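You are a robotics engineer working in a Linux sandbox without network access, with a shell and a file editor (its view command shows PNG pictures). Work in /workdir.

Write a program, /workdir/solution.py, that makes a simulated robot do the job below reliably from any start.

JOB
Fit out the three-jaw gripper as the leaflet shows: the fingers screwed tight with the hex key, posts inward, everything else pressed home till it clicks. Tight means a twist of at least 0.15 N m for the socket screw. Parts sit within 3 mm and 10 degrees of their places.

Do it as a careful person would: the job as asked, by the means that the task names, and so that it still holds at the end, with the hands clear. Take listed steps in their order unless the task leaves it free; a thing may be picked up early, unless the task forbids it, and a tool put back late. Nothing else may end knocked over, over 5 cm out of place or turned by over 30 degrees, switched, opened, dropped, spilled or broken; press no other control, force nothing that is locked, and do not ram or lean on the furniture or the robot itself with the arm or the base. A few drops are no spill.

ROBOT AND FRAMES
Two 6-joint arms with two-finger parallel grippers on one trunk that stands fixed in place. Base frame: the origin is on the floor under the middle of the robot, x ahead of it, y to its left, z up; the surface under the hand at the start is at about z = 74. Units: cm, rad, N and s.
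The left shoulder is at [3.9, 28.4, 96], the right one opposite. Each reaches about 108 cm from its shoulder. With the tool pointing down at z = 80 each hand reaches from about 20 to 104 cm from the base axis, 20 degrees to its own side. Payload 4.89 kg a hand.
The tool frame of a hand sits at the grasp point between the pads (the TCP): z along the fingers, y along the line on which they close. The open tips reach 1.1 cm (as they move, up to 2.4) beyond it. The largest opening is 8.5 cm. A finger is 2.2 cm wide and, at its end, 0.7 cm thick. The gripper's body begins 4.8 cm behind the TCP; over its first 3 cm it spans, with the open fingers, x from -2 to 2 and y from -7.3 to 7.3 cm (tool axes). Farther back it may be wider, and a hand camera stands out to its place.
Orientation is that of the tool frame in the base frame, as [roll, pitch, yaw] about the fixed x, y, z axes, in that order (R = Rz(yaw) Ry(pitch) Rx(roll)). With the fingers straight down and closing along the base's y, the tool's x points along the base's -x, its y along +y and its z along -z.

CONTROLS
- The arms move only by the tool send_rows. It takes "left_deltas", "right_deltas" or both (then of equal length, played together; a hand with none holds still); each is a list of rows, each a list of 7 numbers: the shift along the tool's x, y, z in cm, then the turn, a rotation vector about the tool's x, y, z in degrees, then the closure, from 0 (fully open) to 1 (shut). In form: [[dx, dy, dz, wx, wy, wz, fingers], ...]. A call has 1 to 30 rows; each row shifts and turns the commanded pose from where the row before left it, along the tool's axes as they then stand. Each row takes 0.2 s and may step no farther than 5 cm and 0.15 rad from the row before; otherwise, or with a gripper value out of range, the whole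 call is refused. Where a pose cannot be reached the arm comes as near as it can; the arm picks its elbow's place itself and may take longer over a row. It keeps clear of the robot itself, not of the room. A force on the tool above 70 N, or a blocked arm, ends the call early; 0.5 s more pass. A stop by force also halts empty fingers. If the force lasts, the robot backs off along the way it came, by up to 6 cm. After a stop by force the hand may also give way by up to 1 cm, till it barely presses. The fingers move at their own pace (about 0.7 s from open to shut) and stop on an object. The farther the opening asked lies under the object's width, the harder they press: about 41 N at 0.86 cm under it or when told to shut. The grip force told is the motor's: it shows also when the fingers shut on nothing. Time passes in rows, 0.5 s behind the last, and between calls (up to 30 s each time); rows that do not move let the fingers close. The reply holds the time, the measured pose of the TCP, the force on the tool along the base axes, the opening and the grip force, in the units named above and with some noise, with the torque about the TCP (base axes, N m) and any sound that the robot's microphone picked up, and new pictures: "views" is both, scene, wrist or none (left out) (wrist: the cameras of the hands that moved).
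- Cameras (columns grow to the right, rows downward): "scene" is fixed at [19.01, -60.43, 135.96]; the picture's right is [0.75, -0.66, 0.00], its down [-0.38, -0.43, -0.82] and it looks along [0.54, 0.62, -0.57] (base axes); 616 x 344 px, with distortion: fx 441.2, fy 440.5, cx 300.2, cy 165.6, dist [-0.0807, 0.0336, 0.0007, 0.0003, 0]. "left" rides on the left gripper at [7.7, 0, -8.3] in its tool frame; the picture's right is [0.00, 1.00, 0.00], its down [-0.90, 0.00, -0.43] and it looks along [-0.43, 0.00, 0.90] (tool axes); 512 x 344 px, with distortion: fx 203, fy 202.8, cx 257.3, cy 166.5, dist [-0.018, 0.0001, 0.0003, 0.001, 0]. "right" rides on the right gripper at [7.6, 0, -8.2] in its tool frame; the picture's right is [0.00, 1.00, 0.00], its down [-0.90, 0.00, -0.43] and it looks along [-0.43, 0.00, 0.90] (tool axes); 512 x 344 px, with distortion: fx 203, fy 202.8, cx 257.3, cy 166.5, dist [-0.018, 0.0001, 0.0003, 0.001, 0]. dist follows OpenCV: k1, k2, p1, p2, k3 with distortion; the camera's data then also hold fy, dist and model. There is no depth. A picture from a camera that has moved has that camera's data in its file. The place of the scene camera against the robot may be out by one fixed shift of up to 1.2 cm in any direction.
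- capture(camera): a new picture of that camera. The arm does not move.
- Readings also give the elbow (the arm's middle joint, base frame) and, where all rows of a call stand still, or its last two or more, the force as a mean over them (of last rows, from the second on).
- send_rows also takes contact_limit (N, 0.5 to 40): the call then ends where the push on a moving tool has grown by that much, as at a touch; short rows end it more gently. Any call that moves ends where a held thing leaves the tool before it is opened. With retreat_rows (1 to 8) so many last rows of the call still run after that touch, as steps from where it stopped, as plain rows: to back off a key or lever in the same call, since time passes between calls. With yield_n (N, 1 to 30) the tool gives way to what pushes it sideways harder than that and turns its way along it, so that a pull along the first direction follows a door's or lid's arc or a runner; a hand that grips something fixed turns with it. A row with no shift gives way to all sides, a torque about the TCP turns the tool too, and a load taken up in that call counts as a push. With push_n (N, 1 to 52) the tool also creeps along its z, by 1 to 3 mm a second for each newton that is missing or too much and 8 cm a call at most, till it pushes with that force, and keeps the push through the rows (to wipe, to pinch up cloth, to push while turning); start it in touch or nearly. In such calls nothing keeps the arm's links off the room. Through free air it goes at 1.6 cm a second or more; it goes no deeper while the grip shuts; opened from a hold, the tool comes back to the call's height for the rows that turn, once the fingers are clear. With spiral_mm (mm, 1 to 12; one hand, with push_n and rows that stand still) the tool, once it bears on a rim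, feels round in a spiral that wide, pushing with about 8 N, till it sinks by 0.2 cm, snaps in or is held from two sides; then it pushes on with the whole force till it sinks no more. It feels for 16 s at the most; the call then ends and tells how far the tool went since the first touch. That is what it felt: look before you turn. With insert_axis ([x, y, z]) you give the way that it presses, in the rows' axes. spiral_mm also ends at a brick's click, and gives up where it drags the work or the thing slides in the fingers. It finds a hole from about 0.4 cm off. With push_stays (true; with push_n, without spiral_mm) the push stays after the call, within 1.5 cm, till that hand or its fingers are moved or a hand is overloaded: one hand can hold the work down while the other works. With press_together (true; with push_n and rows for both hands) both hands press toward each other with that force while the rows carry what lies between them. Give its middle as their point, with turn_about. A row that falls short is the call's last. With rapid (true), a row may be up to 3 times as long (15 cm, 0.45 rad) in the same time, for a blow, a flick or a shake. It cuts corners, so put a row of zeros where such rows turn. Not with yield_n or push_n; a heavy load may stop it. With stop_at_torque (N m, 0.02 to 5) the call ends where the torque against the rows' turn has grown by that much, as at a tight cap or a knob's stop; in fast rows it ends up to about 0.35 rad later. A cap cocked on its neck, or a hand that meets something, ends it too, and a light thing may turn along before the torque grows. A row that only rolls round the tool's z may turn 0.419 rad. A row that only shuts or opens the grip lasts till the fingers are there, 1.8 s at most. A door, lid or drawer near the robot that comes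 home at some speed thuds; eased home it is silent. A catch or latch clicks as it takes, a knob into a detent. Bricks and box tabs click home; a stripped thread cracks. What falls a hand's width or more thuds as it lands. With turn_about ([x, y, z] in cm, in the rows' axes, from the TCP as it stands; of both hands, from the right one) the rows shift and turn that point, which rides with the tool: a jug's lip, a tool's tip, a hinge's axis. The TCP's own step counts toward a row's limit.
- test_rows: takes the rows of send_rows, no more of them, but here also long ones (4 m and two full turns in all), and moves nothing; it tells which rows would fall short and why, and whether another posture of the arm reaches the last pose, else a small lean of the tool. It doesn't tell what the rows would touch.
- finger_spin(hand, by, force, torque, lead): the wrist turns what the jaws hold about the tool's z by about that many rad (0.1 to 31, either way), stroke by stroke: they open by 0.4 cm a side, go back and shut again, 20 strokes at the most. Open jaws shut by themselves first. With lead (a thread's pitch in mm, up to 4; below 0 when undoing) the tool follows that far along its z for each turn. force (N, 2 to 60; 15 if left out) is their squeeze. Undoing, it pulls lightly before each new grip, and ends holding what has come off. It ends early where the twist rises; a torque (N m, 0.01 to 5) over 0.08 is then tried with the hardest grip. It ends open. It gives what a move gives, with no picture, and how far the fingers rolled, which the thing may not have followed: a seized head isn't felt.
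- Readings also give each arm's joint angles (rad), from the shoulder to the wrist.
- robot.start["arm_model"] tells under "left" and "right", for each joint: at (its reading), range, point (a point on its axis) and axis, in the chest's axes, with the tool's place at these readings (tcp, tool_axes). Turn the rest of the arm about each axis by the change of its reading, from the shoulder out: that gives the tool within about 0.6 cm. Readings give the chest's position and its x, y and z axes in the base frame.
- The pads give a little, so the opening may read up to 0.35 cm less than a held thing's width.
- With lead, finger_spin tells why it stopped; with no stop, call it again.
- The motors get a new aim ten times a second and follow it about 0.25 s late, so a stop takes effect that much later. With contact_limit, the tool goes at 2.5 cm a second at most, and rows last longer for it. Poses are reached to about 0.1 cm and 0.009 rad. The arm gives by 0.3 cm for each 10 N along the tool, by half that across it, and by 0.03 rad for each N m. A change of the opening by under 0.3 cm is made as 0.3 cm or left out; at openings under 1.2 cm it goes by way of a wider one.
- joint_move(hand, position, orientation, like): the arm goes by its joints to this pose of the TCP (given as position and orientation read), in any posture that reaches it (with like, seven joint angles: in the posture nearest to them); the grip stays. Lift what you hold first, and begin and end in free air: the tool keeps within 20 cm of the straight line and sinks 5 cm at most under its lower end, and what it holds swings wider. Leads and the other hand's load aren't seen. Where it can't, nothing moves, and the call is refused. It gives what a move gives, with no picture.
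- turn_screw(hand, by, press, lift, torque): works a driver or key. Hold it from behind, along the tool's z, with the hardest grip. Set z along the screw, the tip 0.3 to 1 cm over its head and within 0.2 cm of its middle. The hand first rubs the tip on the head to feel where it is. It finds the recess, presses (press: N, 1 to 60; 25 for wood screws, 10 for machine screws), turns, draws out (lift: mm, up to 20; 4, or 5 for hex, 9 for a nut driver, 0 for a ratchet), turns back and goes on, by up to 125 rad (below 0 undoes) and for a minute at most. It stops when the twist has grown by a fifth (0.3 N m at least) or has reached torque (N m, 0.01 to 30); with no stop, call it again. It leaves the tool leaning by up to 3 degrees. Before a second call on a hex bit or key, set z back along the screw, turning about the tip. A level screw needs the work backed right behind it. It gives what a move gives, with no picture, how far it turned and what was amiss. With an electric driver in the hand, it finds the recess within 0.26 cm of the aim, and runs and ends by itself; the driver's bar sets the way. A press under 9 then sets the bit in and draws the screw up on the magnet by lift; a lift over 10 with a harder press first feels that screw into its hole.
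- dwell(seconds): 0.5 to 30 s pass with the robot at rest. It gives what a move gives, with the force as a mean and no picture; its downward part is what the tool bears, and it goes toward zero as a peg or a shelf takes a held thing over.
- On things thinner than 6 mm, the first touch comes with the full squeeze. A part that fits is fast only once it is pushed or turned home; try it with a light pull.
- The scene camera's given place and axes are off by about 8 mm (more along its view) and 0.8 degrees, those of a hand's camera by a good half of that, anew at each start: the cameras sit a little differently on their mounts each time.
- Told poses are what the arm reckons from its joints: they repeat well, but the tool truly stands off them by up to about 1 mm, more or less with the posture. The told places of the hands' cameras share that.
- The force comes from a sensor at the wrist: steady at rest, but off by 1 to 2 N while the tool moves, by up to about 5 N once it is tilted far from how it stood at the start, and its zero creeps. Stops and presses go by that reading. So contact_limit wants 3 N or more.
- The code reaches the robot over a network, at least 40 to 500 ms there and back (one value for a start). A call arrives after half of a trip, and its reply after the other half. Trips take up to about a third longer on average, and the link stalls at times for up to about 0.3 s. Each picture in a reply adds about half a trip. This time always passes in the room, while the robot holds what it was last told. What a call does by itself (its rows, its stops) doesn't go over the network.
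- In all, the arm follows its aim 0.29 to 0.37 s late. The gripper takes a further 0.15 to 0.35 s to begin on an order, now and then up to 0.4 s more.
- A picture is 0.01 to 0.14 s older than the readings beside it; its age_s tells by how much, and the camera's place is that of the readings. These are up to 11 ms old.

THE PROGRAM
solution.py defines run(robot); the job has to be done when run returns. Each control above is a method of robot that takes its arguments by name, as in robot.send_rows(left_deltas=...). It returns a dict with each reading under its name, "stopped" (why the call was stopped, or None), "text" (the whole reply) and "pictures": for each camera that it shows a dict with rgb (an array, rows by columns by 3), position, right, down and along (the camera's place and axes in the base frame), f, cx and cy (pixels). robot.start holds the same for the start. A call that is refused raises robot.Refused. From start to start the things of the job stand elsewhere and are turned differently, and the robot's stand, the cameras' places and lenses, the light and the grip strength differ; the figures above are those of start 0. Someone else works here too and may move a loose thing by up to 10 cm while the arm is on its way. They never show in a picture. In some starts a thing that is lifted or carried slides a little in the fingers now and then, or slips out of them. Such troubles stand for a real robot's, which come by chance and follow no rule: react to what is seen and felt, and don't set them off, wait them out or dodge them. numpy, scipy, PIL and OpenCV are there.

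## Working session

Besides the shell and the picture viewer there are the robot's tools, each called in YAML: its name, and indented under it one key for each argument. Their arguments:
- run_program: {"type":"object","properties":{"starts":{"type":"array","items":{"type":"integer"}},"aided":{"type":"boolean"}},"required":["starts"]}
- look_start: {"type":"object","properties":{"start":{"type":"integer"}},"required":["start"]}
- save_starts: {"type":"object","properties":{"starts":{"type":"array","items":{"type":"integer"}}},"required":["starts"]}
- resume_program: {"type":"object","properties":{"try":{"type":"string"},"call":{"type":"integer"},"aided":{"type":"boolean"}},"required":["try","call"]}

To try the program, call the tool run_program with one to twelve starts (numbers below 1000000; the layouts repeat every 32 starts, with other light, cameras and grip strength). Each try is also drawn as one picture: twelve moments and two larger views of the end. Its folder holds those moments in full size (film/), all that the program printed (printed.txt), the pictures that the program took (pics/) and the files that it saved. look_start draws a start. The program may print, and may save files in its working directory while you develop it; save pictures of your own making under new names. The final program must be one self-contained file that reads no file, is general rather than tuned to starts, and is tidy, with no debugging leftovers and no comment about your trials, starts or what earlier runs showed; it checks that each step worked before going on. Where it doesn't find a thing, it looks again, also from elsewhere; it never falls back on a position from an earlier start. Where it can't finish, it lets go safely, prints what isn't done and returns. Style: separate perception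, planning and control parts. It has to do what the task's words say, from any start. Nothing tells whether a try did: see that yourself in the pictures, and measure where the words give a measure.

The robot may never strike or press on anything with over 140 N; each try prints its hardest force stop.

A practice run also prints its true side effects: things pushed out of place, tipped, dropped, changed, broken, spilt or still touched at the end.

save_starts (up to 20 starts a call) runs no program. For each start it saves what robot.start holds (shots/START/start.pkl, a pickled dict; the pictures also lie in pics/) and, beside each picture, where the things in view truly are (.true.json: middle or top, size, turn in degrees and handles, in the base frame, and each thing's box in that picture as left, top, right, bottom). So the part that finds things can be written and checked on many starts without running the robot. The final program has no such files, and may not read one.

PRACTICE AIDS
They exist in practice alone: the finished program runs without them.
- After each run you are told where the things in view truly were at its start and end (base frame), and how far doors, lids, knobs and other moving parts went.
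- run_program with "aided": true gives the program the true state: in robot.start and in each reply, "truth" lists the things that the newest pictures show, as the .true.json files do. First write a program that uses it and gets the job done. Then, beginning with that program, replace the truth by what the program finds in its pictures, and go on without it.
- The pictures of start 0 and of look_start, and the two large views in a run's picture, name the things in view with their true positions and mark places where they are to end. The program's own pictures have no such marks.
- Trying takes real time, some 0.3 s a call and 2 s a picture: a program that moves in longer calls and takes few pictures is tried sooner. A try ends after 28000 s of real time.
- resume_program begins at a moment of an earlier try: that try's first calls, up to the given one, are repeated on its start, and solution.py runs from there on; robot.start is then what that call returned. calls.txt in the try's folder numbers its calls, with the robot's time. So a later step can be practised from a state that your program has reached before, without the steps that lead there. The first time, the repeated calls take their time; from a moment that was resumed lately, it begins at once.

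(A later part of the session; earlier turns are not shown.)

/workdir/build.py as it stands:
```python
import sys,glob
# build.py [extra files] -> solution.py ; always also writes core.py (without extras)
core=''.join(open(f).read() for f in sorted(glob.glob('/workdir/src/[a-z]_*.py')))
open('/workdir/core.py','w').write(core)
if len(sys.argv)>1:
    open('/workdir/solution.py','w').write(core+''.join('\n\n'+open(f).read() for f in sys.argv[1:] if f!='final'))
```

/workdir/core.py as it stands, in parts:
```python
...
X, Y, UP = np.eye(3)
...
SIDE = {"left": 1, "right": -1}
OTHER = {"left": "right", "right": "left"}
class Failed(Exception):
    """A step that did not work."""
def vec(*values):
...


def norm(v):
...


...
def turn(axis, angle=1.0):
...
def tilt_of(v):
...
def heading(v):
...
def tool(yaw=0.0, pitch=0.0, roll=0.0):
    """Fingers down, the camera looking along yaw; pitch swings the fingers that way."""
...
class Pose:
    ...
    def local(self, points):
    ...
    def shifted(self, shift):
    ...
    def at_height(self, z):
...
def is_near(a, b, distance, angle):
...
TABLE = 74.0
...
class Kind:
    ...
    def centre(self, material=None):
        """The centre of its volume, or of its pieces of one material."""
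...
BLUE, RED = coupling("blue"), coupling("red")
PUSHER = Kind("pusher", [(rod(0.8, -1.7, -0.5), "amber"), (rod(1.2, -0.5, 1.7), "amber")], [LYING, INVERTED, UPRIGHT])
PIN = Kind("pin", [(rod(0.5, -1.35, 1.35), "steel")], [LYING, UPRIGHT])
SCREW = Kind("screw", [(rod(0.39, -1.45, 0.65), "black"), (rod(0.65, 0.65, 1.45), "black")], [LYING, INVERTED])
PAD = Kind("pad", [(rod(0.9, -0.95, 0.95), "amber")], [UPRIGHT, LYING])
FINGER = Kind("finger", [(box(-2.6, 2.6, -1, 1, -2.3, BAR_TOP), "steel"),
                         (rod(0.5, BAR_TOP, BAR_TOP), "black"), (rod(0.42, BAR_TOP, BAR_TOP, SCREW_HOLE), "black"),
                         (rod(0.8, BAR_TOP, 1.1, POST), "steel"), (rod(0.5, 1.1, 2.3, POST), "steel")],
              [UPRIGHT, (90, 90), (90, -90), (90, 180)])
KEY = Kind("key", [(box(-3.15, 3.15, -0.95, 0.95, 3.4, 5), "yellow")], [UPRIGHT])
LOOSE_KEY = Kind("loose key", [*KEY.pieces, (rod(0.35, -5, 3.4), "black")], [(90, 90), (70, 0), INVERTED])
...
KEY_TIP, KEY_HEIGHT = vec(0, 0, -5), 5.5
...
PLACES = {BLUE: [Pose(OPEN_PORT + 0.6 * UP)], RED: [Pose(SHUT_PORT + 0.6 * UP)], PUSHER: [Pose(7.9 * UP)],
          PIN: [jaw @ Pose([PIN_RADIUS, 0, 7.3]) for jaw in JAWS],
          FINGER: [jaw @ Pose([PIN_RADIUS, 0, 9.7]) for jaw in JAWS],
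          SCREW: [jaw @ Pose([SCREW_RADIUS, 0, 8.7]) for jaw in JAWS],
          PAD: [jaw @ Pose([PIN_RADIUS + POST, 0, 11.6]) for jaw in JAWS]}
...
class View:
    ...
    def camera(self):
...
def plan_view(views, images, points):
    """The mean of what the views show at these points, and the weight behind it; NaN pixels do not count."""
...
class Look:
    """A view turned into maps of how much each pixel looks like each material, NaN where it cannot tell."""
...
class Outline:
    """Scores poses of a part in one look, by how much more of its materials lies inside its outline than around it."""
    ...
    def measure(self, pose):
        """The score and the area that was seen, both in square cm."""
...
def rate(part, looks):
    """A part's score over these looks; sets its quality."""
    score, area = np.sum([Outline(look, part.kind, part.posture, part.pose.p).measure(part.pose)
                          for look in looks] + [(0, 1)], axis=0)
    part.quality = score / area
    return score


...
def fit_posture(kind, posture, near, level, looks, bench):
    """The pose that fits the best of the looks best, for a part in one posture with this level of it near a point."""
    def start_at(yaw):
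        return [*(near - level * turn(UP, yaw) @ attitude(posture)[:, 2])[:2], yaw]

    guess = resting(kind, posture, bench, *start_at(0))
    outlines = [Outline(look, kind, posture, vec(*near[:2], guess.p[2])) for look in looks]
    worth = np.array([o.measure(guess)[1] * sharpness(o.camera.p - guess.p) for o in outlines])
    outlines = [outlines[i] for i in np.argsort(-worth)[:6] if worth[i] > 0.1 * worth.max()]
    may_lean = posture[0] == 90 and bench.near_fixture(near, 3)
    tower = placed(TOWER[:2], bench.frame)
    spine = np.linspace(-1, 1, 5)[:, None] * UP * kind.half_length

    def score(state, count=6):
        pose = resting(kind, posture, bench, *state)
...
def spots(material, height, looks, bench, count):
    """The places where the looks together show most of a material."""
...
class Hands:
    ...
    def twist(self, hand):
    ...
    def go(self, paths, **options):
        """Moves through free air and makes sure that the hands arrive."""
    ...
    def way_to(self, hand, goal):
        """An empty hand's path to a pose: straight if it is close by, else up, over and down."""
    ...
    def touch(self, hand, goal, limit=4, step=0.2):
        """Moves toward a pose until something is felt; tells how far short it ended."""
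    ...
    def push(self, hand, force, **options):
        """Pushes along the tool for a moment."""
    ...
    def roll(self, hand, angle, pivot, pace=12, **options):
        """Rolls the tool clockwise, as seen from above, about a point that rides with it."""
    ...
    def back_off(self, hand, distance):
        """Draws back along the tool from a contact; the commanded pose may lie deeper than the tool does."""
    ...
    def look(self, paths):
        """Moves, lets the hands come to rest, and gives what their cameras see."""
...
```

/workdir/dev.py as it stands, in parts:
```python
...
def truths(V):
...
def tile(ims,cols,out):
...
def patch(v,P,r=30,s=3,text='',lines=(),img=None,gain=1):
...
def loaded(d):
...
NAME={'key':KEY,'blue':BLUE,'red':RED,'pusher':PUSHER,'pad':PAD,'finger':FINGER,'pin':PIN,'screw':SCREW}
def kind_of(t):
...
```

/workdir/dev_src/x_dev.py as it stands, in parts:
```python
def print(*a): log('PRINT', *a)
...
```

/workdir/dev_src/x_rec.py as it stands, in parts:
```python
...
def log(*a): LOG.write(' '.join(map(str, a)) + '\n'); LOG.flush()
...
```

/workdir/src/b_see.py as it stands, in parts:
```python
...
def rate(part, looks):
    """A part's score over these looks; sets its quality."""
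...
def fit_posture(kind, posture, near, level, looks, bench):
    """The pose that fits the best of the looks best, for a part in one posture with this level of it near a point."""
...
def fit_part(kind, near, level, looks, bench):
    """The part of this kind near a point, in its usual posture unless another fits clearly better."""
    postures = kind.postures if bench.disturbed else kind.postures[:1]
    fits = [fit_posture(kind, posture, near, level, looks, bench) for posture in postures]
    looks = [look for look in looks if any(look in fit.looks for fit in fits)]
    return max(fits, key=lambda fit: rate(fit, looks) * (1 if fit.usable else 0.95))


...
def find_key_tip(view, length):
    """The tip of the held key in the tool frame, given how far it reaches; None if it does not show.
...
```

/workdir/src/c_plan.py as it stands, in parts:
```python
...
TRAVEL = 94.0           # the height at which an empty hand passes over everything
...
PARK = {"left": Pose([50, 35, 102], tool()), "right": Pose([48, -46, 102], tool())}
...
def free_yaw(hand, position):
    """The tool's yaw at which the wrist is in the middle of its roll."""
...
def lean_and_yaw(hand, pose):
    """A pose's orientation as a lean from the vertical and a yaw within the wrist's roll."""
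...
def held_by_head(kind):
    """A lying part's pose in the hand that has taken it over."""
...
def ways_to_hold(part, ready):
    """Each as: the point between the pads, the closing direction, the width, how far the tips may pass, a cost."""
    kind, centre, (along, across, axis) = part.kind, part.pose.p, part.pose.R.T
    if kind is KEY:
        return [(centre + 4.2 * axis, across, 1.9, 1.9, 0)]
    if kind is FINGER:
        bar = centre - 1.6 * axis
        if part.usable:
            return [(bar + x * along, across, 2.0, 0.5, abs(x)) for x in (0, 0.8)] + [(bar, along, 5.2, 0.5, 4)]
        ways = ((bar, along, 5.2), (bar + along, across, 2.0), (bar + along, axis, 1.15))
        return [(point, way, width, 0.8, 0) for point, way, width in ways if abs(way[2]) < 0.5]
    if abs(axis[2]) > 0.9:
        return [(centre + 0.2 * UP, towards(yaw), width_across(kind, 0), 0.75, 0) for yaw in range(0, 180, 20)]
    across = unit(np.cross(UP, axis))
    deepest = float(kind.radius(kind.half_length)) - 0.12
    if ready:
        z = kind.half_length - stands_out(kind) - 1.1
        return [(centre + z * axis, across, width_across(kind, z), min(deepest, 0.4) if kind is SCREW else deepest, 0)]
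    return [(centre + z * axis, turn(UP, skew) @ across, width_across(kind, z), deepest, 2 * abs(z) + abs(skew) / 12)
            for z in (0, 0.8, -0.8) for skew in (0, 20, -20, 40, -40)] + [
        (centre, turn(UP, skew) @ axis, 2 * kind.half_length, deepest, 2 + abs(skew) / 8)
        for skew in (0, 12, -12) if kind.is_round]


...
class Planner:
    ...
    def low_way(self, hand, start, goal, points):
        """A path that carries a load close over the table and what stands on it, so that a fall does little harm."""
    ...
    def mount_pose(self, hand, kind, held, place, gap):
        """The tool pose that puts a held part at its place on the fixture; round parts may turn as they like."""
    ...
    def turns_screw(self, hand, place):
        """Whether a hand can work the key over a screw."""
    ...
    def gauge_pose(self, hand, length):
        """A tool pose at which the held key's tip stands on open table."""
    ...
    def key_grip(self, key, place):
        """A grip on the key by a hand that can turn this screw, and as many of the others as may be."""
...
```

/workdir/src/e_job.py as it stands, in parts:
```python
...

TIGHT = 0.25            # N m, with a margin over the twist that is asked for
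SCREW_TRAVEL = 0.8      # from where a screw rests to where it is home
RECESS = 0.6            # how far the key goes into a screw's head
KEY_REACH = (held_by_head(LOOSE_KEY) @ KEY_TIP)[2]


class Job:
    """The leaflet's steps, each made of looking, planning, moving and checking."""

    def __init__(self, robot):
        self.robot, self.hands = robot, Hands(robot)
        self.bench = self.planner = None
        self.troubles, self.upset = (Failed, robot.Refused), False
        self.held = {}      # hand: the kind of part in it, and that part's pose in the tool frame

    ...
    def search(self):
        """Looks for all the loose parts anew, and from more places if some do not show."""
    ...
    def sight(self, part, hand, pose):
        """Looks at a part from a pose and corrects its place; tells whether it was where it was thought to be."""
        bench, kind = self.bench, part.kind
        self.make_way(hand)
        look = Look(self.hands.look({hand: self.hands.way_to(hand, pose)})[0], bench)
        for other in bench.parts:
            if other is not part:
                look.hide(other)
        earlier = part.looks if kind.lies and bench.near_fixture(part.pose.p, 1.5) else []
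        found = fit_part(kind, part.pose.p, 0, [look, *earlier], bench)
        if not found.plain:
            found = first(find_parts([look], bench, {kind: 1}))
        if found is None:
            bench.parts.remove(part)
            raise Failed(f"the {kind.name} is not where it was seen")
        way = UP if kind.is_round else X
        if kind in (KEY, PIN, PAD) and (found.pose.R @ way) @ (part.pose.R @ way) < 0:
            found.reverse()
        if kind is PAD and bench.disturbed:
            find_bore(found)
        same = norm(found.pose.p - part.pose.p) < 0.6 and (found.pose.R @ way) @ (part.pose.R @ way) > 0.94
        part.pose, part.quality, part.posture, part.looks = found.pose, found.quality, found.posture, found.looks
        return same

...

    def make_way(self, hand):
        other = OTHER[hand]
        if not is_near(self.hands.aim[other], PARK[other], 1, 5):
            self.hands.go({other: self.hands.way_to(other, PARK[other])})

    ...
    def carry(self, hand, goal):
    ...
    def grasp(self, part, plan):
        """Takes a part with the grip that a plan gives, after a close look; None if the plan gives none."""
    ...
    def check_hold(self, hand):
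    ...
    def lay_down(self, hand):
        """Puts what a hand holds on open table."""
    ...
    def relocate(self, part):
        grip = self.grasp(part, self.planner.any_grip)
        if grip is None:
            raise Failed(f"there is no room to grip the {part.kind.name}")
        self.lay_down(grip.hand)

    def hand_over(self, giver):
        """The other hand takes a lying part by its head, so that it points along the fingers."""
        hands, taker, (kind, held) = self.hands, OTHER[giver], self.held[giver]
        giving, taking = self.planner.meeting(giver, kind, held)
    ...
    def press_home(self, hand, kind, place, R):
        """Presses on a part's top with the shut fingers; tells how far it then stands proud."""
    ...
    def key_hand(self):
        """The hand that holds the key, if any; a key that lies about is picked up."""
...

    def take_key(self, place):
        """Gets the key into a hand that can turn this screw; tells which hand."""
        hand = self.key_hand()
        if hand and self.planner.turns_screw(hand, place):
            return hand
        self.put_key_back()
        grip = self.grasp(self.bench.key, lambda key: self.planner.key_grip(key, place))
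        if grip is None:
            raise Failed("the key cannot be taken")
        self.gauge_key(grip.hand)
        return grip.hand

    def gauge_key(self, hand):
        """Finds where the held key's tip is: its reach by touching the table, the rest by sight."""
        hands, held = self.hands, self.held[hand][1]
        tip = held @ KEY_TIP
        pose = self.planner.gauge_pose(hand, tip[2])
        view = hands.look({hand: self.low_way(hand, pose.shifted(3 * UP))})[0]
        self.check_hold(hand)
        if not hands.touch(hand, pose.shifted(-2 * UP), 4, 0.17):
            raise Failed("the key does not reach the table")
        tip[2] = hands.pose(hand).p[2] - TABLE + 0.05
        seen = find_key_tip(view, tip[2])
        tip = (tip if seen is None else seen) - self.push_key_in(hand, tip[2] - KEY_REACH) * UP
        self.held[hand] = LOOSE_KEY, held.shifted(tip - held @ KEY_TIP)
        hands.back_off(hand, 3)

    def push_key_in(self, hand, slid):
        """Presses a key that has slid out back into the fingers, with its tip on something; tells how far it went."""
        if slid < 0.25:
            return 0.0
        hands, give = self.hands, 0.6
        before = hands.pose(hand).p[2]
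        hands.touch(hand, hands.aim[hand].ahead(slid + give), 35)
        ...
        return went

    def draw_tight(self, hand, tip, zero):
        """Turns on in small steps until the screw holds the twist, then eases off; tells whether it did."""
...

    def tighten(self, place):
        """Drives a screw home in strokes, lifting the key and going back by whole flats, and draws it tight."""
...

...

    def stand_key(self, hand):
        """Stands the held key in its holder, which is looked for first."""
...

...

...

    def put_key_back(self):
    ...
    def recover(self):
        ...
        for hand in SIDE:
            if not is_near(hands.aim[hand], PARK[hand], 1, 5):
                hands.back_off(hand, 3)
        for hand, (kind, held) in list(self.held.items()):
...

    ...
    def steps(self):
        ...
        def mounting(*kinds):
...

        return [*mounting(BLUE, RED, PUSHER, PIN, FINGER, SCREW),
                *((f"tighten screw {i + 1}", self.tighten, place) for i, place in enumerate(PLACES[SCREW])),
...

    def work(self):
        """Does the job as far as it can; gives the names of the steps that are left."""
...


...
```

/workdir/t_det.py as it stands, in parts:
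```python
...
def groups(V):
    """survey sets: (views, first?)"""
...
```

```bash
cd /workdir && cp -r src src_v2 && python3 - <<'EOF'
import re
def sub(path, old, new):
    s = open(path).read(); assert s.count(old) == 1, (path, old[:60], s.count(old)); open(path, 'w').write(s.replace(old, new))
def between(path, a, b, new):
    s = open(path).read(); i = s.index(a); j = s.index(b, i); open(path, 'w').write(s[:i] + new + s[j:])
J = 'src/e_job.py'
between(J, 'TIGHT = 0.25', 'class Job:', '''TIGHT = 0.25            # N m, with a margin over the twist that is asked for
SCREW_TRAVEL = 0.8      # from where a screw rests to where it is home
STROKE = 0.1            # how far a screw sinks in one stroke of the wrist
RECESS = 0.5            # how far the key goes into a screw's head
KEY_REACH = 10.3        # the key is gripped anew once its tip has slid this far beyond the TCP


''')
between(J, '    def take_key(self, place):', '    def draw_tight(', '''    def take_key(self, place):
        """Gets the key, well held, into a hand that can turn this screw; tells which hand."""
        hand = self.key_hand()
        if hand and self.planner.turns_screw(hand, place) and (self.held[hand][1] @ KEY_TIP)[2] < KEY_REACH:
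            return hand
        self.put_key_back()
        grip = self.grasp(self.bench.key, lambda key: self.planner.key_grip(key, place))
        if grip is None:
            raise Failed("the key cannot be taken")
        self.gauge_key(grip.hand)
        return grip.hand

    def gauge_key(self, hand):
        """Finds where the held key's tip is: its reach by touching the table, the rest by sight."""
        hands, held = self.hands, self.held[hand][1]
        tip = held @ KEY_TIP
        pose = self.planner.gauge_pose(hand, tip[2])
        view = hands.look({hand: self.low_way(hand, pose.shifted(3 * UP))})[0]
        self.check_hold(hand)
        if not hands.touch(hand, pose.shifted(-2 * UP), 4, 0.17):
            raise Failed("the key does not reach the table")
        tip[2] = hands.pose(hand).p[2] - TABLE + 0.05
        seen = find_key_tip(view, tip[2])
        self.held[hand] = LOOSE_KEY, held.shifted((tip if seen is None else seen) - held @ KEY_TIP)
        hands.back_off(hand, 3)

''')
between(J, '    def tighten(self, place):', '    def stand_key(', '''    def drive(self, hand, place):
        """Turns a screw in strokes, lifting the key and going back by whole flats, until it is tight.

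        It breaks off where the key stops biting or slides far out of the fingers. Tells whether the screw
        got tight, and how far the key seems to have slid."""
        hands, tip = self.hands, self.held[hand][1] @ KEY_TIP
        head = self.bench.fixtures[hand] @ place @ (UP * SCREW.half_length)
        farthest, end = free_yaw(hand, head) + vec(166, -142)
        home = -RECESS - SCREW_TRAVEL
        yaw, due, slid, idle = farthest, -RECESS, 0.0, 0

        def over(lift):
            return Pose(head + lift * UP, tool(yaw)) @ Pose(-tip)

        def height():
            return (hands.pose(hand) @ tip - head)[2]

        self.carry(hand, over(1.5))
        zero = hands.twist(hand)
        for stroke in range(16):
            hands.touch(hand, over(home - 0.5), 4, 0.17)
            before = height()
            if stroke == idle == 1:
                hands.push(hand, 7, spiral_mm=3)
                head[:2] = (hands.pose(hand) @ tip)[:2]
            if height() < home - 0.2:
                break
            stopped = hands.roll(hand, yaw - end, tip, push_n=4, stop_at_torque=0.1)
            self.check_hold(hand)
            if stopped and self.draw_tight(hand, tip, zero):
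                return height() > home - 0.2, height() - home
            idle = 0 if before - height() > 0.6 * STROKE else idle + 1
            due = max(home, min(height(), due - (0 if idle else STROKE)))
            slid = height() - due
            if idle == 2 or not idle and tip[2] + slid > KEY_REACH:
                break
            lift = height() + 1.4
            hands.back_off(hand, 1.5)
            lean, yaw = lean_and_yaw(hand, hands.aim[hand])
            yaw = farthest - (farthest - yaw - 5) % 60
            hands.go({hand: [Pose(hands.aim[hand].p, turn(lean) @ tool(yaw)), over(lift)]})
            self.check_hold(hand)
        return False, slid

    def tighten(self, place):
        """Drives a screw home, gauging the key anew whenever it may have shifted in the fingers."""
        for _ in range(8):
            hand = self.take_key(place)
            tight, slid = self.drive(hand, place)
            self.hands.back_off(hand, 3)
            self.held[hand] = LOOSE_KEY, self.held[hand][1].shifted(max(slid, 0) * UP)
            if slid > 0.15 or not tight:
                self.gauge_key(hand)
            if tight:
                return
        raise Failed("the screw does not get tight")

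    def is_home(self, place):
        """Feels with the fingertips whether a screw's head is down on its finger."""
        for hand in sorted(SIDE, key=lambda hand: self.is_parked(hand)):
            if pose := self.planner.mount_pose(hand, SCREW, held_by_head(SCREW), place, 2.5):
                self.make_way(hand)
                self.hands.go({hand: self.hands.way_to(hand, pose.at_height(TRAVEL))})
                return self.press_home(hand, SCREW, place.shifted(-SCREW_TRAVEL * UP), pose.R) < 0.2
        raise Failed("the screw is out of reach")

    def check_screw(self, place):
        for _ in range(3):
            self.put_key_back()
            if self.is_home(place):
                return
            self.tighten(place)
        raise Failed("the screw does not go home")

''')
sub(J, '''    def make_way(self, hand):
        other = OTHER[hand]
        if not is_near(self.hands.aim[other], PARK[other], 1, 5):
''', '''    def is_parked(self, hand):
        return is_near(self.hands.aim[hand], PARK[hand], 1, 5)

    def make_way(self, hand):
        other = OTHER[hand]
        if not self.is_parked(other):
''')
sub(J, "sorted(SIDE, key=lambda hand: self.is_parked(hand))", "sorted(SIDE, key=self.is_parked)")
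sub(J, "            if not is_near(hands.aim[hand], PARK[hand], 1, 5):\n                hands.back_off", "            if not self.is_parked(hand):\n                hands.back_off")
between(J, '        return [*mounting(BLUE', '    def work(self):', '''        def each_screw(verb, method):
            return [(f"{verb} screw {i + 1}", method, place) for i, place in enumerate(PLACES[SCREW])]

        return [*mounting(BLUE, RED, PUSHER, PIN, FINGER, SCREW), *each_screw("tighten", self.tighten),
                ("put the key back", self.put_key_back), *each_screw("check", self.check_screw),
                *mounting(PAD), ("draw the hands back", self.park)]

''')
sub(J, '''        found = fit_part(kind, part.pose.p, 0, [look, *earlier], bench)
''', '''        found = fit_posture(kind, part.posture, part.pose.p, 0, [look, *earlier], bench)
        rate(found, found.looks)
''')
sub(J, '''        self.lay_down(grip.hand)

''', '''        self.lay_down(grip.hand)
        if not part.usable:
            self.search()

''')
S = 'src/b_see.py'
sub(S, '''    """The part of this kind near a point, in its usual posture unless another fits clearly better."""
    postures = kind.postures if bench.disturbed else kind.postures[:1]
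''', '''    """The part of this kind near a point, in its usual posture unless several looks show another."""
    postures = kind.postures if bench.disturbed and len(looks) > 1 else kind.postures[:1]
''')
sub('src/c_plan.py', "return [(centre + 4.2 * axis, across, 1.9, 1.9, 0)]", "return [(centre + 4.2 * axis, across, 1.9, 2.5, 0)]")
D = 'dev_src/x_dev.py'
between(D, '    def push_key_in', '    def tighten', '''    def drive(s, hand, place):
        r = super().drive(hand, place); log('DRIVE', r[0], round(r[1], 2)); return r
''')
EOF
python3 build.py && python3 lint.py x; cat t_show.py | head -40
```

```text
undefined __builtins__ in run
unused globals ['run']
unused methods []
long [1970, 1984, 1985, 1986, 1992, 2004, 2007, 2011, 2014, 2018, 2024, 2032, 2036, 2038, 2045]
from dev import *
ims=[]
for d,c,kind,mat in (('runs/024_start1',(-11.2,-15.9,2),LOOSE_KEY,'black'),('runs/024_start4',(-8.1,15.8,1.8),RED,'red'),('runs/024_start5',(1.5,-18.5,2.5),FINGER,'steel')):
    V,B=loaded(d); B.disturbed=True; c=B.frame@vec(*c)
    views=[v for v in V if v.tag in('search','close')]
    ok=[v for v in views if (np.abs(v.project(c)-[256,150])<[230,140]).all() and not v.own_hand()[tuple(v.project(c)[::-1].astype(int))]]
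    ok=sorted(ok,key=lambda v:-sharpness(v.camera.p-c))[:4]; L=[Look(v,B) for v in ok]
    for post in kind.postures:
        f=fit_posture(kind,post,c,4.2 if kind is LOOSE_KEY else 0,L,B); print(kind.name,post,round(rate(f,L),1),round(f.quality,2),B.frame.local(f.pose.p).round(1))
    for v,l in zip(ok,L):
        r=int((8 if kind is LOOSE_KEY else 4)*v.focal[0]/norm(v.camera.p-c)); s=90/r
        ims.append(patch(v,c,r,s,v.tag)); m=l.maps[mat]
        ims.append(patch(v,c,r,s,img=np.dstack([np.nan_to_num(m),np.nan_to_num(m),np.isnan(m)*.5])*255))
    while len(ims)%8: ims.append(ims[-1]*0)
tile(ims,8,'v/a.png')
```

```bash
cd /workdir && export OMP_NUM_THREADS=1 OPENBLAS_NUM_THREADS=1 && cat > t_inv.py <<'EOF'
from t_det import *
import core
ims=[]
for d in sys.argv[1:]:
    V,B=loaded('runs/'+d); B.disturbed=True
    for views,first in groups(V):
        T=[t for t in truths(views) if kind_of(t) is KEY and t['tilt']>20]
        if first or not T: continue
        t=T[0]; c=vec(*t['centre']); print(d,views[0].n,B.frame.local(c).round(1),t['tilt'],t['yaw'])
        L=[Look(v,B) for v in views]
        near=spots('yellow',1.5,L,B,1)[0]
        fits=[fit_posture(LOOSE_KEY,post,near,4.2,L,B) for post in LOOSE_KEY.postures]
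        L=[l for l in L if any(l in f.looks for f in fits)]
        for f in fits: print('  ',f.posture,round(rate(f,L),1),round(f.quality,2),(f.pose.p-c).round(1),[round(Outline(l,f.kind,f.posture,f.pose.p).measure(f.pose)[0],1) for l in L])
        for l in L[:4]:
            v=l.view; r=int(9*v.focal[0]/norm(v.camera.p-near)); s=110/r; m=l.maps['black']; y=l.maps['yellow']
            ims.append(patch(v,near,r,s,lines=[(fits[-1].solids,(255,0,0))]))
            ims.append(patch(v,near,r,s,img=np.dstack([np.nan_to_num(m),np.nan_to_num(y),np.isnan(m)*.5])*255))
        break
tile(ims,8,'v/a.png')
EOF
python3 t_inv.py 024_start1 025_start16 025_start30
```

```text
024_start1 117 [-11.2 -15.9   5. ] 180 -168.0
   (90, 90) 32.1 0.31 [ 0.8 -4.1 -4. ] [np.float64(8.1), np.float64(0.9), np.float64(9.4), np.float64(5.3), np.float64(8.5)]
   (70, 0) -9.6 -0.18 [10.9  2.  -3. ] [np.float64(-0.2), np.float64(-2.0), np.float64(-1.0), np.float64(-3.0), np.float64(-3.3)]
   (180, 0) 25.5 0.34 [ 0.1 -0.1  0. ] [np.float64(5.6), np.float64(1.1), np.float64(7.2), np.float64(4.7), np.float64(6.9)]
025_start16 807 [  9.4 -16.3   5. ] 180 -102.0
   (90, 90) 57.0 0.43 [ 4.2 -0.9 -4. ] [np.float64(8.4), np.float64(8.4), np.float64(10.9), np.float64(11.7), np.float64(0.8), np.float64(6.6), np.float64(5.1), np.float64(5.1)]
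   (70, 0) 0.9 0.01 [-4.1  0.3 -3. ] [np.float64(-1.3), np.float64(0.4), np.float64(0.3), np.float64(-1.5), np.float64(0.4), np.float64(-3.0), np.float64(0.7), np.float64(4.8)]
   (180, 0) 45.3 0.41 [ 0.1 -0.1  0. ] [np.float64(6.4), np.float64(8.4), np.float64(7.3), np.float64(8.1), np.float64(0.5), np.float64(4.8), np.float64(3.4), np.float64(6.4)]
025_start30 519 [-18.6  -1.8   5. ] 180 121.0
   (90, 90) 47.8 0.35 [ 3.6  2.1 -4. ] [np.float64(10.7), np.float64(5.4), np.float64(7.3), np.float64(9.3), np.float64(8.4), np.float64(6.6)]
   (70, 0) -1.9 -0.02 [ 4.3  1.1 -2.7] [np.float64(-1.3), np.float64(3.1), np.float64(-1.0), np.float64(0.6), np.float64(-1.6), np.float64(-1.7)]
   (180, 0) 34.7 0.36 [-0.1  0.1  0. ] [np.float64(6.8), np.float64(3.6), np.float64(5.8), np.float64(6.2), np.float64(6.8), np.float64(5.5)]
```

View /workdir/v/a.png

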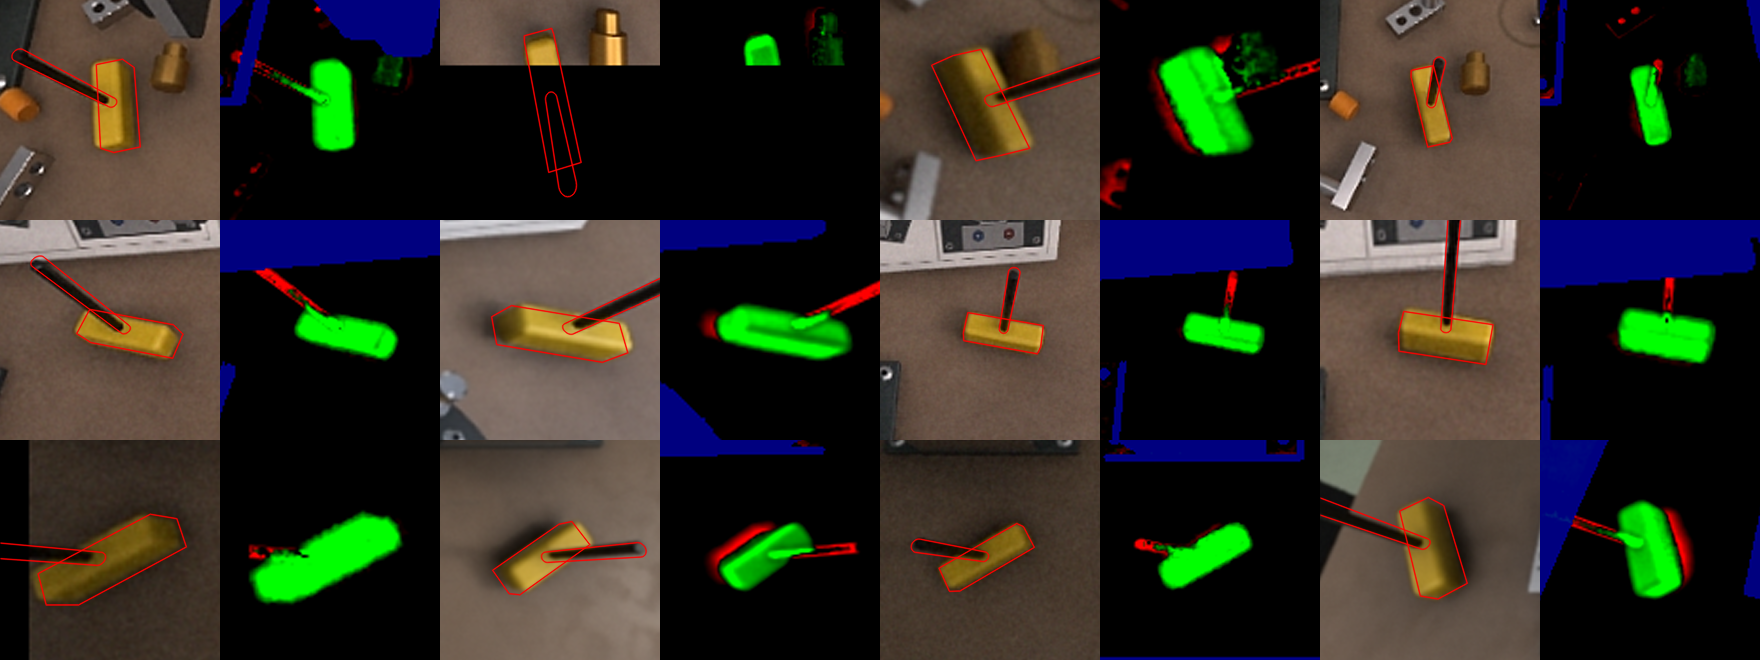

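```bash
cd /workdir && export OMP_NUM_THREADS=1 OPENBLAS_NUM_THREADS=1 && cat > ed.py <<'EOF'
def sub(path, old, new):
    s = open(path).read(); assert s.count(old) == 1, (path, old[:60], s.count(old)); open(path, 'w').write(s.replace(old, new))
def between(path, a, b, new):
    s = open(path).read(); i = s.index(a); j = s.index(b, i); open(path, 'w').write(s[:i] + new + s[j:])
A,S,P,C,J = ('src/'+n+'.py' for n in ('a_base','b_see','c_plan','d_control','e_job'))
EOF
python3 - <<'EOF'
from ed import *
sub(S, '''    score, area = np.sum([Outline(look, part.kind, part.posture, part.pose.p).measure(part.pose)
                          for look in looks] + [(0, 1)], axis=0)
''', '''    outlines = [Outline(look, part.kind, part.posture, part.pose @ part.kind.centre()) for look in looks]
    score, area = np.sum([outline.measure(part.pose) for outline in outlines] + [(0, 1)], axis=0)
''')
sub(S, "vec(*near[:2], guess.p[2])) for look", "vec(*near[:2], (guess @ kind.centre())[2])) for look")
EOF
sed -i 's/Outline(l,f.kind,f.posture,f.pose.p).measure(f.pose)\[0\],1)/float(Outline(l,f.kind,f.posture,f.pose@f.kind.centre()).measure(f.pose)[0]),1)/' t_inv.py; python3 build.py; python3 t_inv.py 024_start1 025_start16 025_start30; grep -n -A25 "===== recover" runs/025_start30/log.txt | grep -v "^.*#\|>>" | tail -12;  grep -n "STOCK\|GRIP.*key\|TRUE.*key\|LAY\|PRINT" runs/025_start30/log.txt | tail -22
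```

```text
024_start1 117 [-11.2 -15.9   5. ] 180 -168.0
   (90, 90) 31.7 0.31 [ 0.8 -4.1 -4. ] [8.0, 0.9, 9.3, 5.2, 8.3]
   (70, 0) -9.6 -0.18 [11.1  2.3 -3. ] [-0.2, -2.1, -1.0, -2.9, -3.4]
   (180, 0) 32.8 0.33 [ 0.1 -0.1  0. ] [6.9, 1.5, 8.9, 5.8, 9.7]
025_start16 807 [  9.4 -16.3   5. ] 180 -102.0
   (90, 90) 54.0 0.43 [ 4.2 -0.9 -4. ] [7.6, 7.7, 9.9, 11.1, 0.9, 6.0, 5.0, 5.9]
   (70, 0) -0.9 -0.01 [-3.5 -1.1 -3. ] [-1.3, 0.9, -0.2, -2.2, 0.2, -3.1, 1.7, 3.1]
   (180, 0) 56.3 0.4 [ 0.1 -0.2  0. ] [7.5, 10.3, 9.0, 9.5, 0.8, 5.7, 4.2, 9.1]
025_start30 519 [-18.6  -1.8   5. ] 180 121.0
   (90, 90) 47.1 0.35 [ 3.6  2.1 -4. ] [10.1, 5.1, 6.9, 8.9, 8.8, 7.2]
   (70, 0) -1.9 -0.02 [ 4.3  1.1 -2.7] [-1.1, 2.8, -0.7, 0.5, -1.6, -1.8]
   (180, 0) 44.1 0.35 [-0.   0.1  0. ] [8.9, 4.7, 7.9, 7.7, 8.5, 6.5]
741-STOCK True loo36 pad57 pad55 pad53(90, 0)
742-===== tighten
745-TRUE sight same=False q=0.42 (180, 0) head=121 loose key [-18.5  -1.7   5. ] err [0.15 0.09 0.  ] yaw 121.0 tilt 180
748-TRUE sight same=True q=0.47 (180, 0) head=120 loose key [-18.4  -1.6   5. ] err [0.21 0.19 0.  ] yaw 121.0 tilt 180
749-GRIP right loose key (180, 0) ready False held [0.04 0.   1.85] w 0.7 8.17
754-LAY loose key off 14
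--
896:===== recover
907-STOCK True key48 pad58
908-===== pad
911-TRUE sight same=True q=0.52 (0, 0) head=0 pad [-20.8   2.9   1. ] err [0.02 0.08 0.05] yaw -77.0 tilt 0
912-GRIP right pad (0, 0) ready True held [-0.    0.    1.85] w 1.8 3.39
590:STOCK True key49 pad58 pad53 pad51(90, 0)
594:TRUE sight same=True q=0.58 (0, 0) head=0 key [ -4.4 -25.3   5.5] err [0.04 0.09 0.  ] yaw -18.0 tilt 2
595:GRIP right key (0, 0) ready True held [0.  0.  4.7] w 1.9 3.5
688:PRINT Trouble: the screw binds before it is home
707:TRUE sight same=True q=0.58 (0, 0) head=0 key [ -4.3 -25.4   5.5] err [ 0.14 -0.01  0.  ] yaw -17.0 tilt 3
717:STOCK True key49 pad58 pad54 pad52(90, 0)
721:TRUE sight same=True q=0.57 (0, 0) head=0 key [ -4.3 -25.4   5.5] err [ 0.14 -0.05  0.  ] yaw -17.0 tilt 3
722:GRIP right key (0, 0) ready True held [0.  0.  4.7] w 1.9 3.5
729:PRINT Trouble: a move was stopped (stopped in row 11 (right hand): the held thing left the tool; the commanded pose is now the measured one)
741:STOCK True loo36 pad57 pad55 pad53(90, 0)
745:TRUE sight same=False q=0.42 (180, 0) head=121 loose key [-18.5  -1.7   5. ] err [0.15 0.09 0.  ] yaw 121.0 tilt 180
748:TRUE sight same=True q=0.47 (180, 0) head=120 loose key [-18.4  -1.6   5. ] err [0.21 0.19 0.  ] yaw 121.0 tilt 180
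749:GRIP right loose key (180, 0) ready False held [0.04 0.   1.85] w 0.7 8.17
754:LAY loose key off 14
763:TRUE sight same=False q=0.35 (90, 90) head=-80 loose key [-19.4  -5.    1. ] err [ 0.21  0.33 -0.05] yaw -173.0 tilt 90
765:TRUE sight same=True q=0.41 (90, 90) head=-84 loose key [-19.7  -5.    1. ] err [-0.02  0.36 -0.05] yaw -173.0 tilt 90
766:GRIP left loose key (90, 90) ready True held [ 0.7  -0.    1.57] w 0.7 2.3
809:TRUE sight same=True q=0.58 (0, 0) head=0 key [ -4.5 -25.3   5.5] err [-0.13  0.05  0.  ] yaw 164.0 tilt 0
876:LAY pad off 30
892:LAY pad off 18
895:PRINT Trouble: a move was stopped (stopped in row 1 (right hand): the held thing left the tool; the commanded pose is now the measured one)
907:STOCK True key48 pad58
```

```bash
cd /workdir && export OMP_NUM_THREADS=1 OPENBLAS_NUM_THREADS=1 && cat > t_inv2.py <<'EOF'
from t_det import *
import core
def shaft(f,L):
    points = f.pose @ (np.linspace(-4.8, 1, 12)[:, None] * UP)
    return plan_view([l.view for l in L],[l.maps['black'] for l in L],points)[0].mean()
for d in sorted(glob.glob('runs/02[2345]_*')):
    if not os.path.exists(d+'/cal.pkl') or 'loose key' not in open(d+'/log.txt').read() and 'loo' not in open(d+'/log.txt').read(): continue
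    V,B=loaded(d); B.disturbed=True; seen=[]
    for views,first in groups(V):
        T=[t for t in truths(views) if kind_of(t) is KEY and t['tilt']>20]
        if first or not T: continue
        t=T[0]; c=vec(*t['centre'])
        if any(norm(c-s)<1 for s in seen): continue
        seen.append(c); print(d,views[0].n,B.frame.local(c).round(1),t['tilt'],t['yaw'])
        L=[Look(v,B) for v in views]
        sp=spots('yellow',1.5,L,B,1)
        if not sp: continue
        fits=[fit_posture(LOOSE_KEY,post,sp[0],4.2,L,B) for post in LOOSE_KEY.postures]
        L=[l for l in L if any(l in f.looks for f in fits)]
        for f in fits: print('  ',f.posture,round(rate(f,L),1),round(f.quality,2),(f.pose.p-c).round(1),round(shaft(f,L),2))
EOF
timeout 550 python3 t_inv2.py
```

```text
runs/025_start16 807 [  9.4 -16.3   5. ] 180 -102.0
   (90, 90) 54.0 0.43 [ 4.2 -0.9 -4. ] 0.17
   (70, 0) -0.9 -0.01 [-3.5 -1.1 -3. ] 0.0
   (180, 0) 56.3 0.4 [ 0.1 -0.2  0. ] 0.6
runs/025_start30 519 [-18.6  -1.8   5. ] 180 121.0
   (90, 90) 47.1 0.35 [ 3.6  2.1 -4. ] 0.0
   (70, 0) -1.9 -0.02 [ 4.3  1.1 -2.7] 0.03
   (180, 0) 44.1 0.35 [-0.   0.1  0. ] 0.28
```

```bash
cd /workdir && grep -v "^#\|>>" runs/025_start27/log.txt | head -50 | cut -c1-200; python3 lg.py 025 27 148 160 | cut -c1-220
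```

```text
STOCK True key55 blu38 red44 pad64 pad63 pad63 pus53 fin58 fin55 fin50 pin47 pin38 pin29 scr37 scr34 scr28
FRAME {'left': array([52.55, -3.  , 74.  ]), 'right': array([52.53, -3.  , 74.  ])}
TRUE sight same=True q=0.48 (0, 0) head=0 pad [10.3  0.6  0.9] err [ 0.05 -0.01  0.05] yaw 166.0 tilt 0
GRIP right pad (0, 0) ready False held [0.   0.   1.85] w 1.8 3.4
LAY pad off 0
TRUE sight same=True q=0.35 (90, 0) head=86 pin [-14.6   6.1   0.5] err [ 0.16  0.04 -0.  ] yaw -94.0 tilt 90
GRIP left pin (90, 0) ready False held [0.   0.   1.98] w 2.7 4.3
LAY pin off 0
===== blue coupling
TRUE sight same=True q=0.35 (90, 0) head=71 blue coupling [-21.8   8.6   0.8] err [ 0.06 -0.   -0.  ] yaw -108.0 tilt 90
GRIP left blue coupling (90, 0) ready True held [1.   0.   1.72] w 1.6 3.2
HELD blue coupling (array([0.17, 0.02, 0.05]), 45)
TRUE pressed proud=-0.02 blue coupling [-7.9  2.4  4.6] err [0.01 0.01 0.  ] yaw 75.0 tilt 0
===== red coupling
TRUE sight same=True q=0.44 (90, 0) head=122 red coupling [-4.5 34.1  0.8] err [ 0.06 -0.08 -0.  ] yaw -58.0 tilt 90
GRIP left red coupling (90, 0) ready True held [1.   0.   1.72] w 1.6 3.2
HELD red coupling (array([0.09, 0.07, 0.01]), 45)
TRUE pressed proud=-0.03 red coupling [-7.9 -2.4  4.6] err [0.   0.01 0.  ] yaw 126.0 tilt 0
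===== pusher
TRUE sight same=True q=0.58 (90, 0) head=-4 pusher [-20.8   2.1   1.2] err [ 0.02 -0.   -0.  ] yaw 178.0 tilt 90
GRIP right pusher (90, 0) ready True held [-1.1  0.   1.3] w 2.4 3.95
HELD pusher (array([0.28, 0.03, 0.04]), 45)
TRUE pressed proud=0.01 pusher [0.  0.  7.9] err [0.04 0.   0.  ] yaw -114.0 tilt 0
===== pin
TRUE sight same=True q=0.29 (90, 0) head=64 pin [-18.   16.4   0.5] err [ 0.08 -0.1  -0.  ] yaw -25.0 tilt 90
GRIP left pin (90, 0) ready True held [1.05 0.   2.02] w 1.0 2.6
HELD pin (array([ 0.04, -0.01, -0.04]), 135)
TRUE pressed proud=-0.01 pin [4.5 0.  7.3] err [ 0.04 -0.    0.  ] yaw 149.0 tilt 180
LAY pin off 30
TRUE sight same=True q=0.38 (90, 0) head=-96 pin [-19.4   3.3   0.5] err [ 0.03  0.15 -0.  ] yaw 176.0 tilt 90
GRIP left pin (90, 0) ready True held [-1.05  0.    2.02] w 1.0 2.6
PRINT Trouble: the fingers did not close on the pin
===== recover
STOCK True key53 pad61 pad59 pad59 fin57 fin54 fin51 pin49 pin40 pin21 scr38 scr29 scr34
===== pin
TRUE sight same=True q=0.40 (90, 0) head=3 pin [ 4.9 12.2  0.5] err [ 0.17  0.05 -0.  ] yaw 3.0 tilt 90
GRIP left pin (90, 0) ready True held [-1.05  0.    2.02] w 1.0 2.0
HELD pin (array([-0.04, -0.01, -0.02]), 45)
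TRUE pressed proud=-0.05 pin [4.5 0.  7.3] err [ 0.04 -0.    0.  ] yaw 117.0 tilt 0
===== pin
TRUE sight same=True q=0.30 (90, 0) head=66 pin [-12.2   6.3   0.5] err [ 0.06 -0.18 -0.  ] yaw -24.0 tilt 90
TRUE sight same=True q=0.36 (90, 0) head=68 pin [-12.1   6.4   0.5] err [ 0.16 -0.08 -0.  ] yaw -24.0 tilt 90
GRIP left pin (90, 0) ready False held [-0.7   0.    1.98] w 2.7 4.3
LAY pin off 0
TRUE sight same=True q=0.34 (90, 0) head=56 pin [-18.4   9.    0.5] err [-0.03 -0.16 -0.  ] yaw -35.0 tilt 90
GRIP left pin (90, 0) ready True held [1.05 0.   2.02] w 1.0 2.6
HELD pin (array([ 0.17,  0.05, -0.08]), 45)
TRUE pressed proud=-0.01 pin [-2.3  3.9  7.3] err [-0.01 -0.    0.  ] yaw 119.0 tilt 0
===== pin
PRINT Trouble: there is no room to grip the pin
#148 t409.8 | r[4] [33.48,7.51,79.47] lean[-60.0,3.8] yaw86.4 F[-3.3,2.6,-1.7] Tz0.51 g2.15/0.0 
#149 t414.2 {V} | r[17] [33.11,1.0,84.49] lean[-0.2,0.1] yaw86.3 F[-0.2,0.2,-0.4] Tz0.02 g2.55/0.1 PIC27 
TRUE sight same=True q=0.38 (90,0) head=-96 pin [-19.4   3.3   0.5] err [ 0.03  0.15 -0.  ] yaw 176.0 tilt 90
GRIP left pin (90,0) ready True held [-1.05  0.    2.02] w 1.0 2.6
#150 t418.6 | r[16] [48.0,-45.97,102.12] lean[-0.1,0.2] yaw0.2 F[-0.3,1.2,-0.9] Tz0.01 g2.55/0.1 
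#151 t423.0 | l[17] [33.15,1.41,81.55] lean[-0.2,0.1] yaw-95.6 F[0.6,0.0,0.6] Tz0.01 g2.64/0.2 
#152 t427.4 {CL: 4} | l[16] [33.14,1.34,76.37] lean[-0.2,0.1] yaw-95.5 F[0.5,0.0,1.2] Tz0.0 g2.64/0.0 
     *contact 
#153 t428.6 | l[1] [33.14,1.35,76.48] lean[-0.2,0.1] yaw-95.5 F[0.1,0.3,0.7] Tz0.0 g2.64/0.2 
#154 t430.3 | l[1] [33.14,1.35,76.49] lean[-0.2,0.1] yaw-95.5 F[0.2,0.2,0.6] Tz0.0 g0.0/26.0 
#155 t431.8 | l[1] [33.14,1.35,76.49] lean[-0.2,0.1] yaw-95.5 F[0.5,0.3,0.8] Tz0.0 g2.61/0.2 
#156 t433.2 | l[2] [33.18,1.38,84.55] lean[-0.3,-0.0] yaw-95.5 F[0.9,0.4,0.9] Tz0.0 g2.61/0.1 
PRINT Trouble: the fingers did not close on the pin
===== recover
#157 t434.6 | l[2] [33.17,1.37,87.5] lean[-0.3,-0.0] yaw-95.5 F[0.5,0.2,0.2] Tz-0.01 g2.61/0.2 
```

```bash
cd /workdir && export OMP_NUM_THREADS=1 OPENBLAS_NUM_THREADS=1 && grep -v "^#\|>>" runs/025_start27/log.txt | sed -n '50,62p' | cut -c1-200; cat > t_27.py <<'EOF'
from t_det import *
d='runs/'+sys.argv[1]; kind=NAME[sys.argv[2]]; loc=vec(*map(float,sys.argv[3:6]))
V,B=loaded(d); c=B.frame@loc; ims=[]
for views,first in groups(V)[:3]:
    T=truths(views); t=min([t for t in T if kind_of(t) is kind],key=lambda t:norm(t['centre']-c)); print(views[0].n,B.frame.local(vec(*t['centre'])).round(2),t['yaw'],t['tilt'])
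    B.disturbed=not first; L=[Look(v,B) for v in views]
    mat='steel' if kind is PIN else 'black'
    sp=spots(mat,0.6,L,B,14); near=min(sp,key=lambda p:norm(p-c)); print('spot',B.frame.local(near).round(1))
    fits=[fit_posture(kind,post,near,0,L,B) for post in kind.postures]
    LL=[l for l in L if any(l in f.looks for f in fits)]
    for f in fits: print('  ',f.posture,round(rate(f,LL),2),round(f.quality,2),B.frame.local(f.pose.p).round(2),round(heading(f.axis)),round(tilt_of(f.axis)))
    row=[]
    for l in LL[:4]:
        v=l.view; r=int(3.5*v.focal[0]/norm(v.camera.p-c)); s=110/r; m=l.maps[mat]
        row.append(patch(v,c,r,s,lines=[(fits[0].solids,(255,0,0))],gain=1.3))
        row.append(patch(v,c,r,s,img=np.dstack([np.nan_to_num(m),np.nan_to_num(m),np.isnan(m)*.5])*255))
    while len(row)<8: row.append(row[0]*0)
    ims+=row
tile(ims,8,'v/a.png')
EOF
python3 t_27.py 025_start27 pin 4.8 -8.6 0.8
```

```text
PRINT Trouble: there is no room to grip the pin
===== recover
STOCK True key55 pad62 pad60 pad60 fin57 fin53 fin50 pin29 scr37 scr36 scr29
===== pin
PRINT Trouble: there is no room to grip the pin
===== recover
STOCK True key55 pad61 pad60 pad59 fin56 fin53 fin49 pin23 scr37 scr35 scr28
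===== pin
PRINT Trouble: there is no room to grip the pin
===== recover
STOCK True key55 pad60 pad60 pad59 fin57 fin54 fin50 pin20 scr38 scr34 scr28
===== pin
PRINT Trouble: there is no room to grip the pin
1 [ 4.77 -8.6   1.  ] -66.0 120
spot [ 5.  -8.8  0.6]
   (90, 0) 2.68 0.17 [ 5.   -8.59  1.01] 67 69
   (0, 0) 0.05 0.01 [ 4.66 -8.19  1.35] 0 0
158 [ 4.77 -8.6   1.  ] -66.0 120
spot [ 5.  -8.8  0.6]
   (90, 0) 2.06 0.16 [ 4.98 -8.57  1.04] -114 112
   (0, 0) -0.04 -0.01 [ 4.69 -8.02  1.35] 0 0
232 [ 4.77 -8.6   1.  ] -66.0 120
spot [ 5.  -8.8  0.6]
   (90, 0) 5.29 0.28 [ 4.98 -8.57  1.04] -114 112
   (0, 0) 1.79 0.25 [ 4.64 -8.45  1.35] 0 0
```

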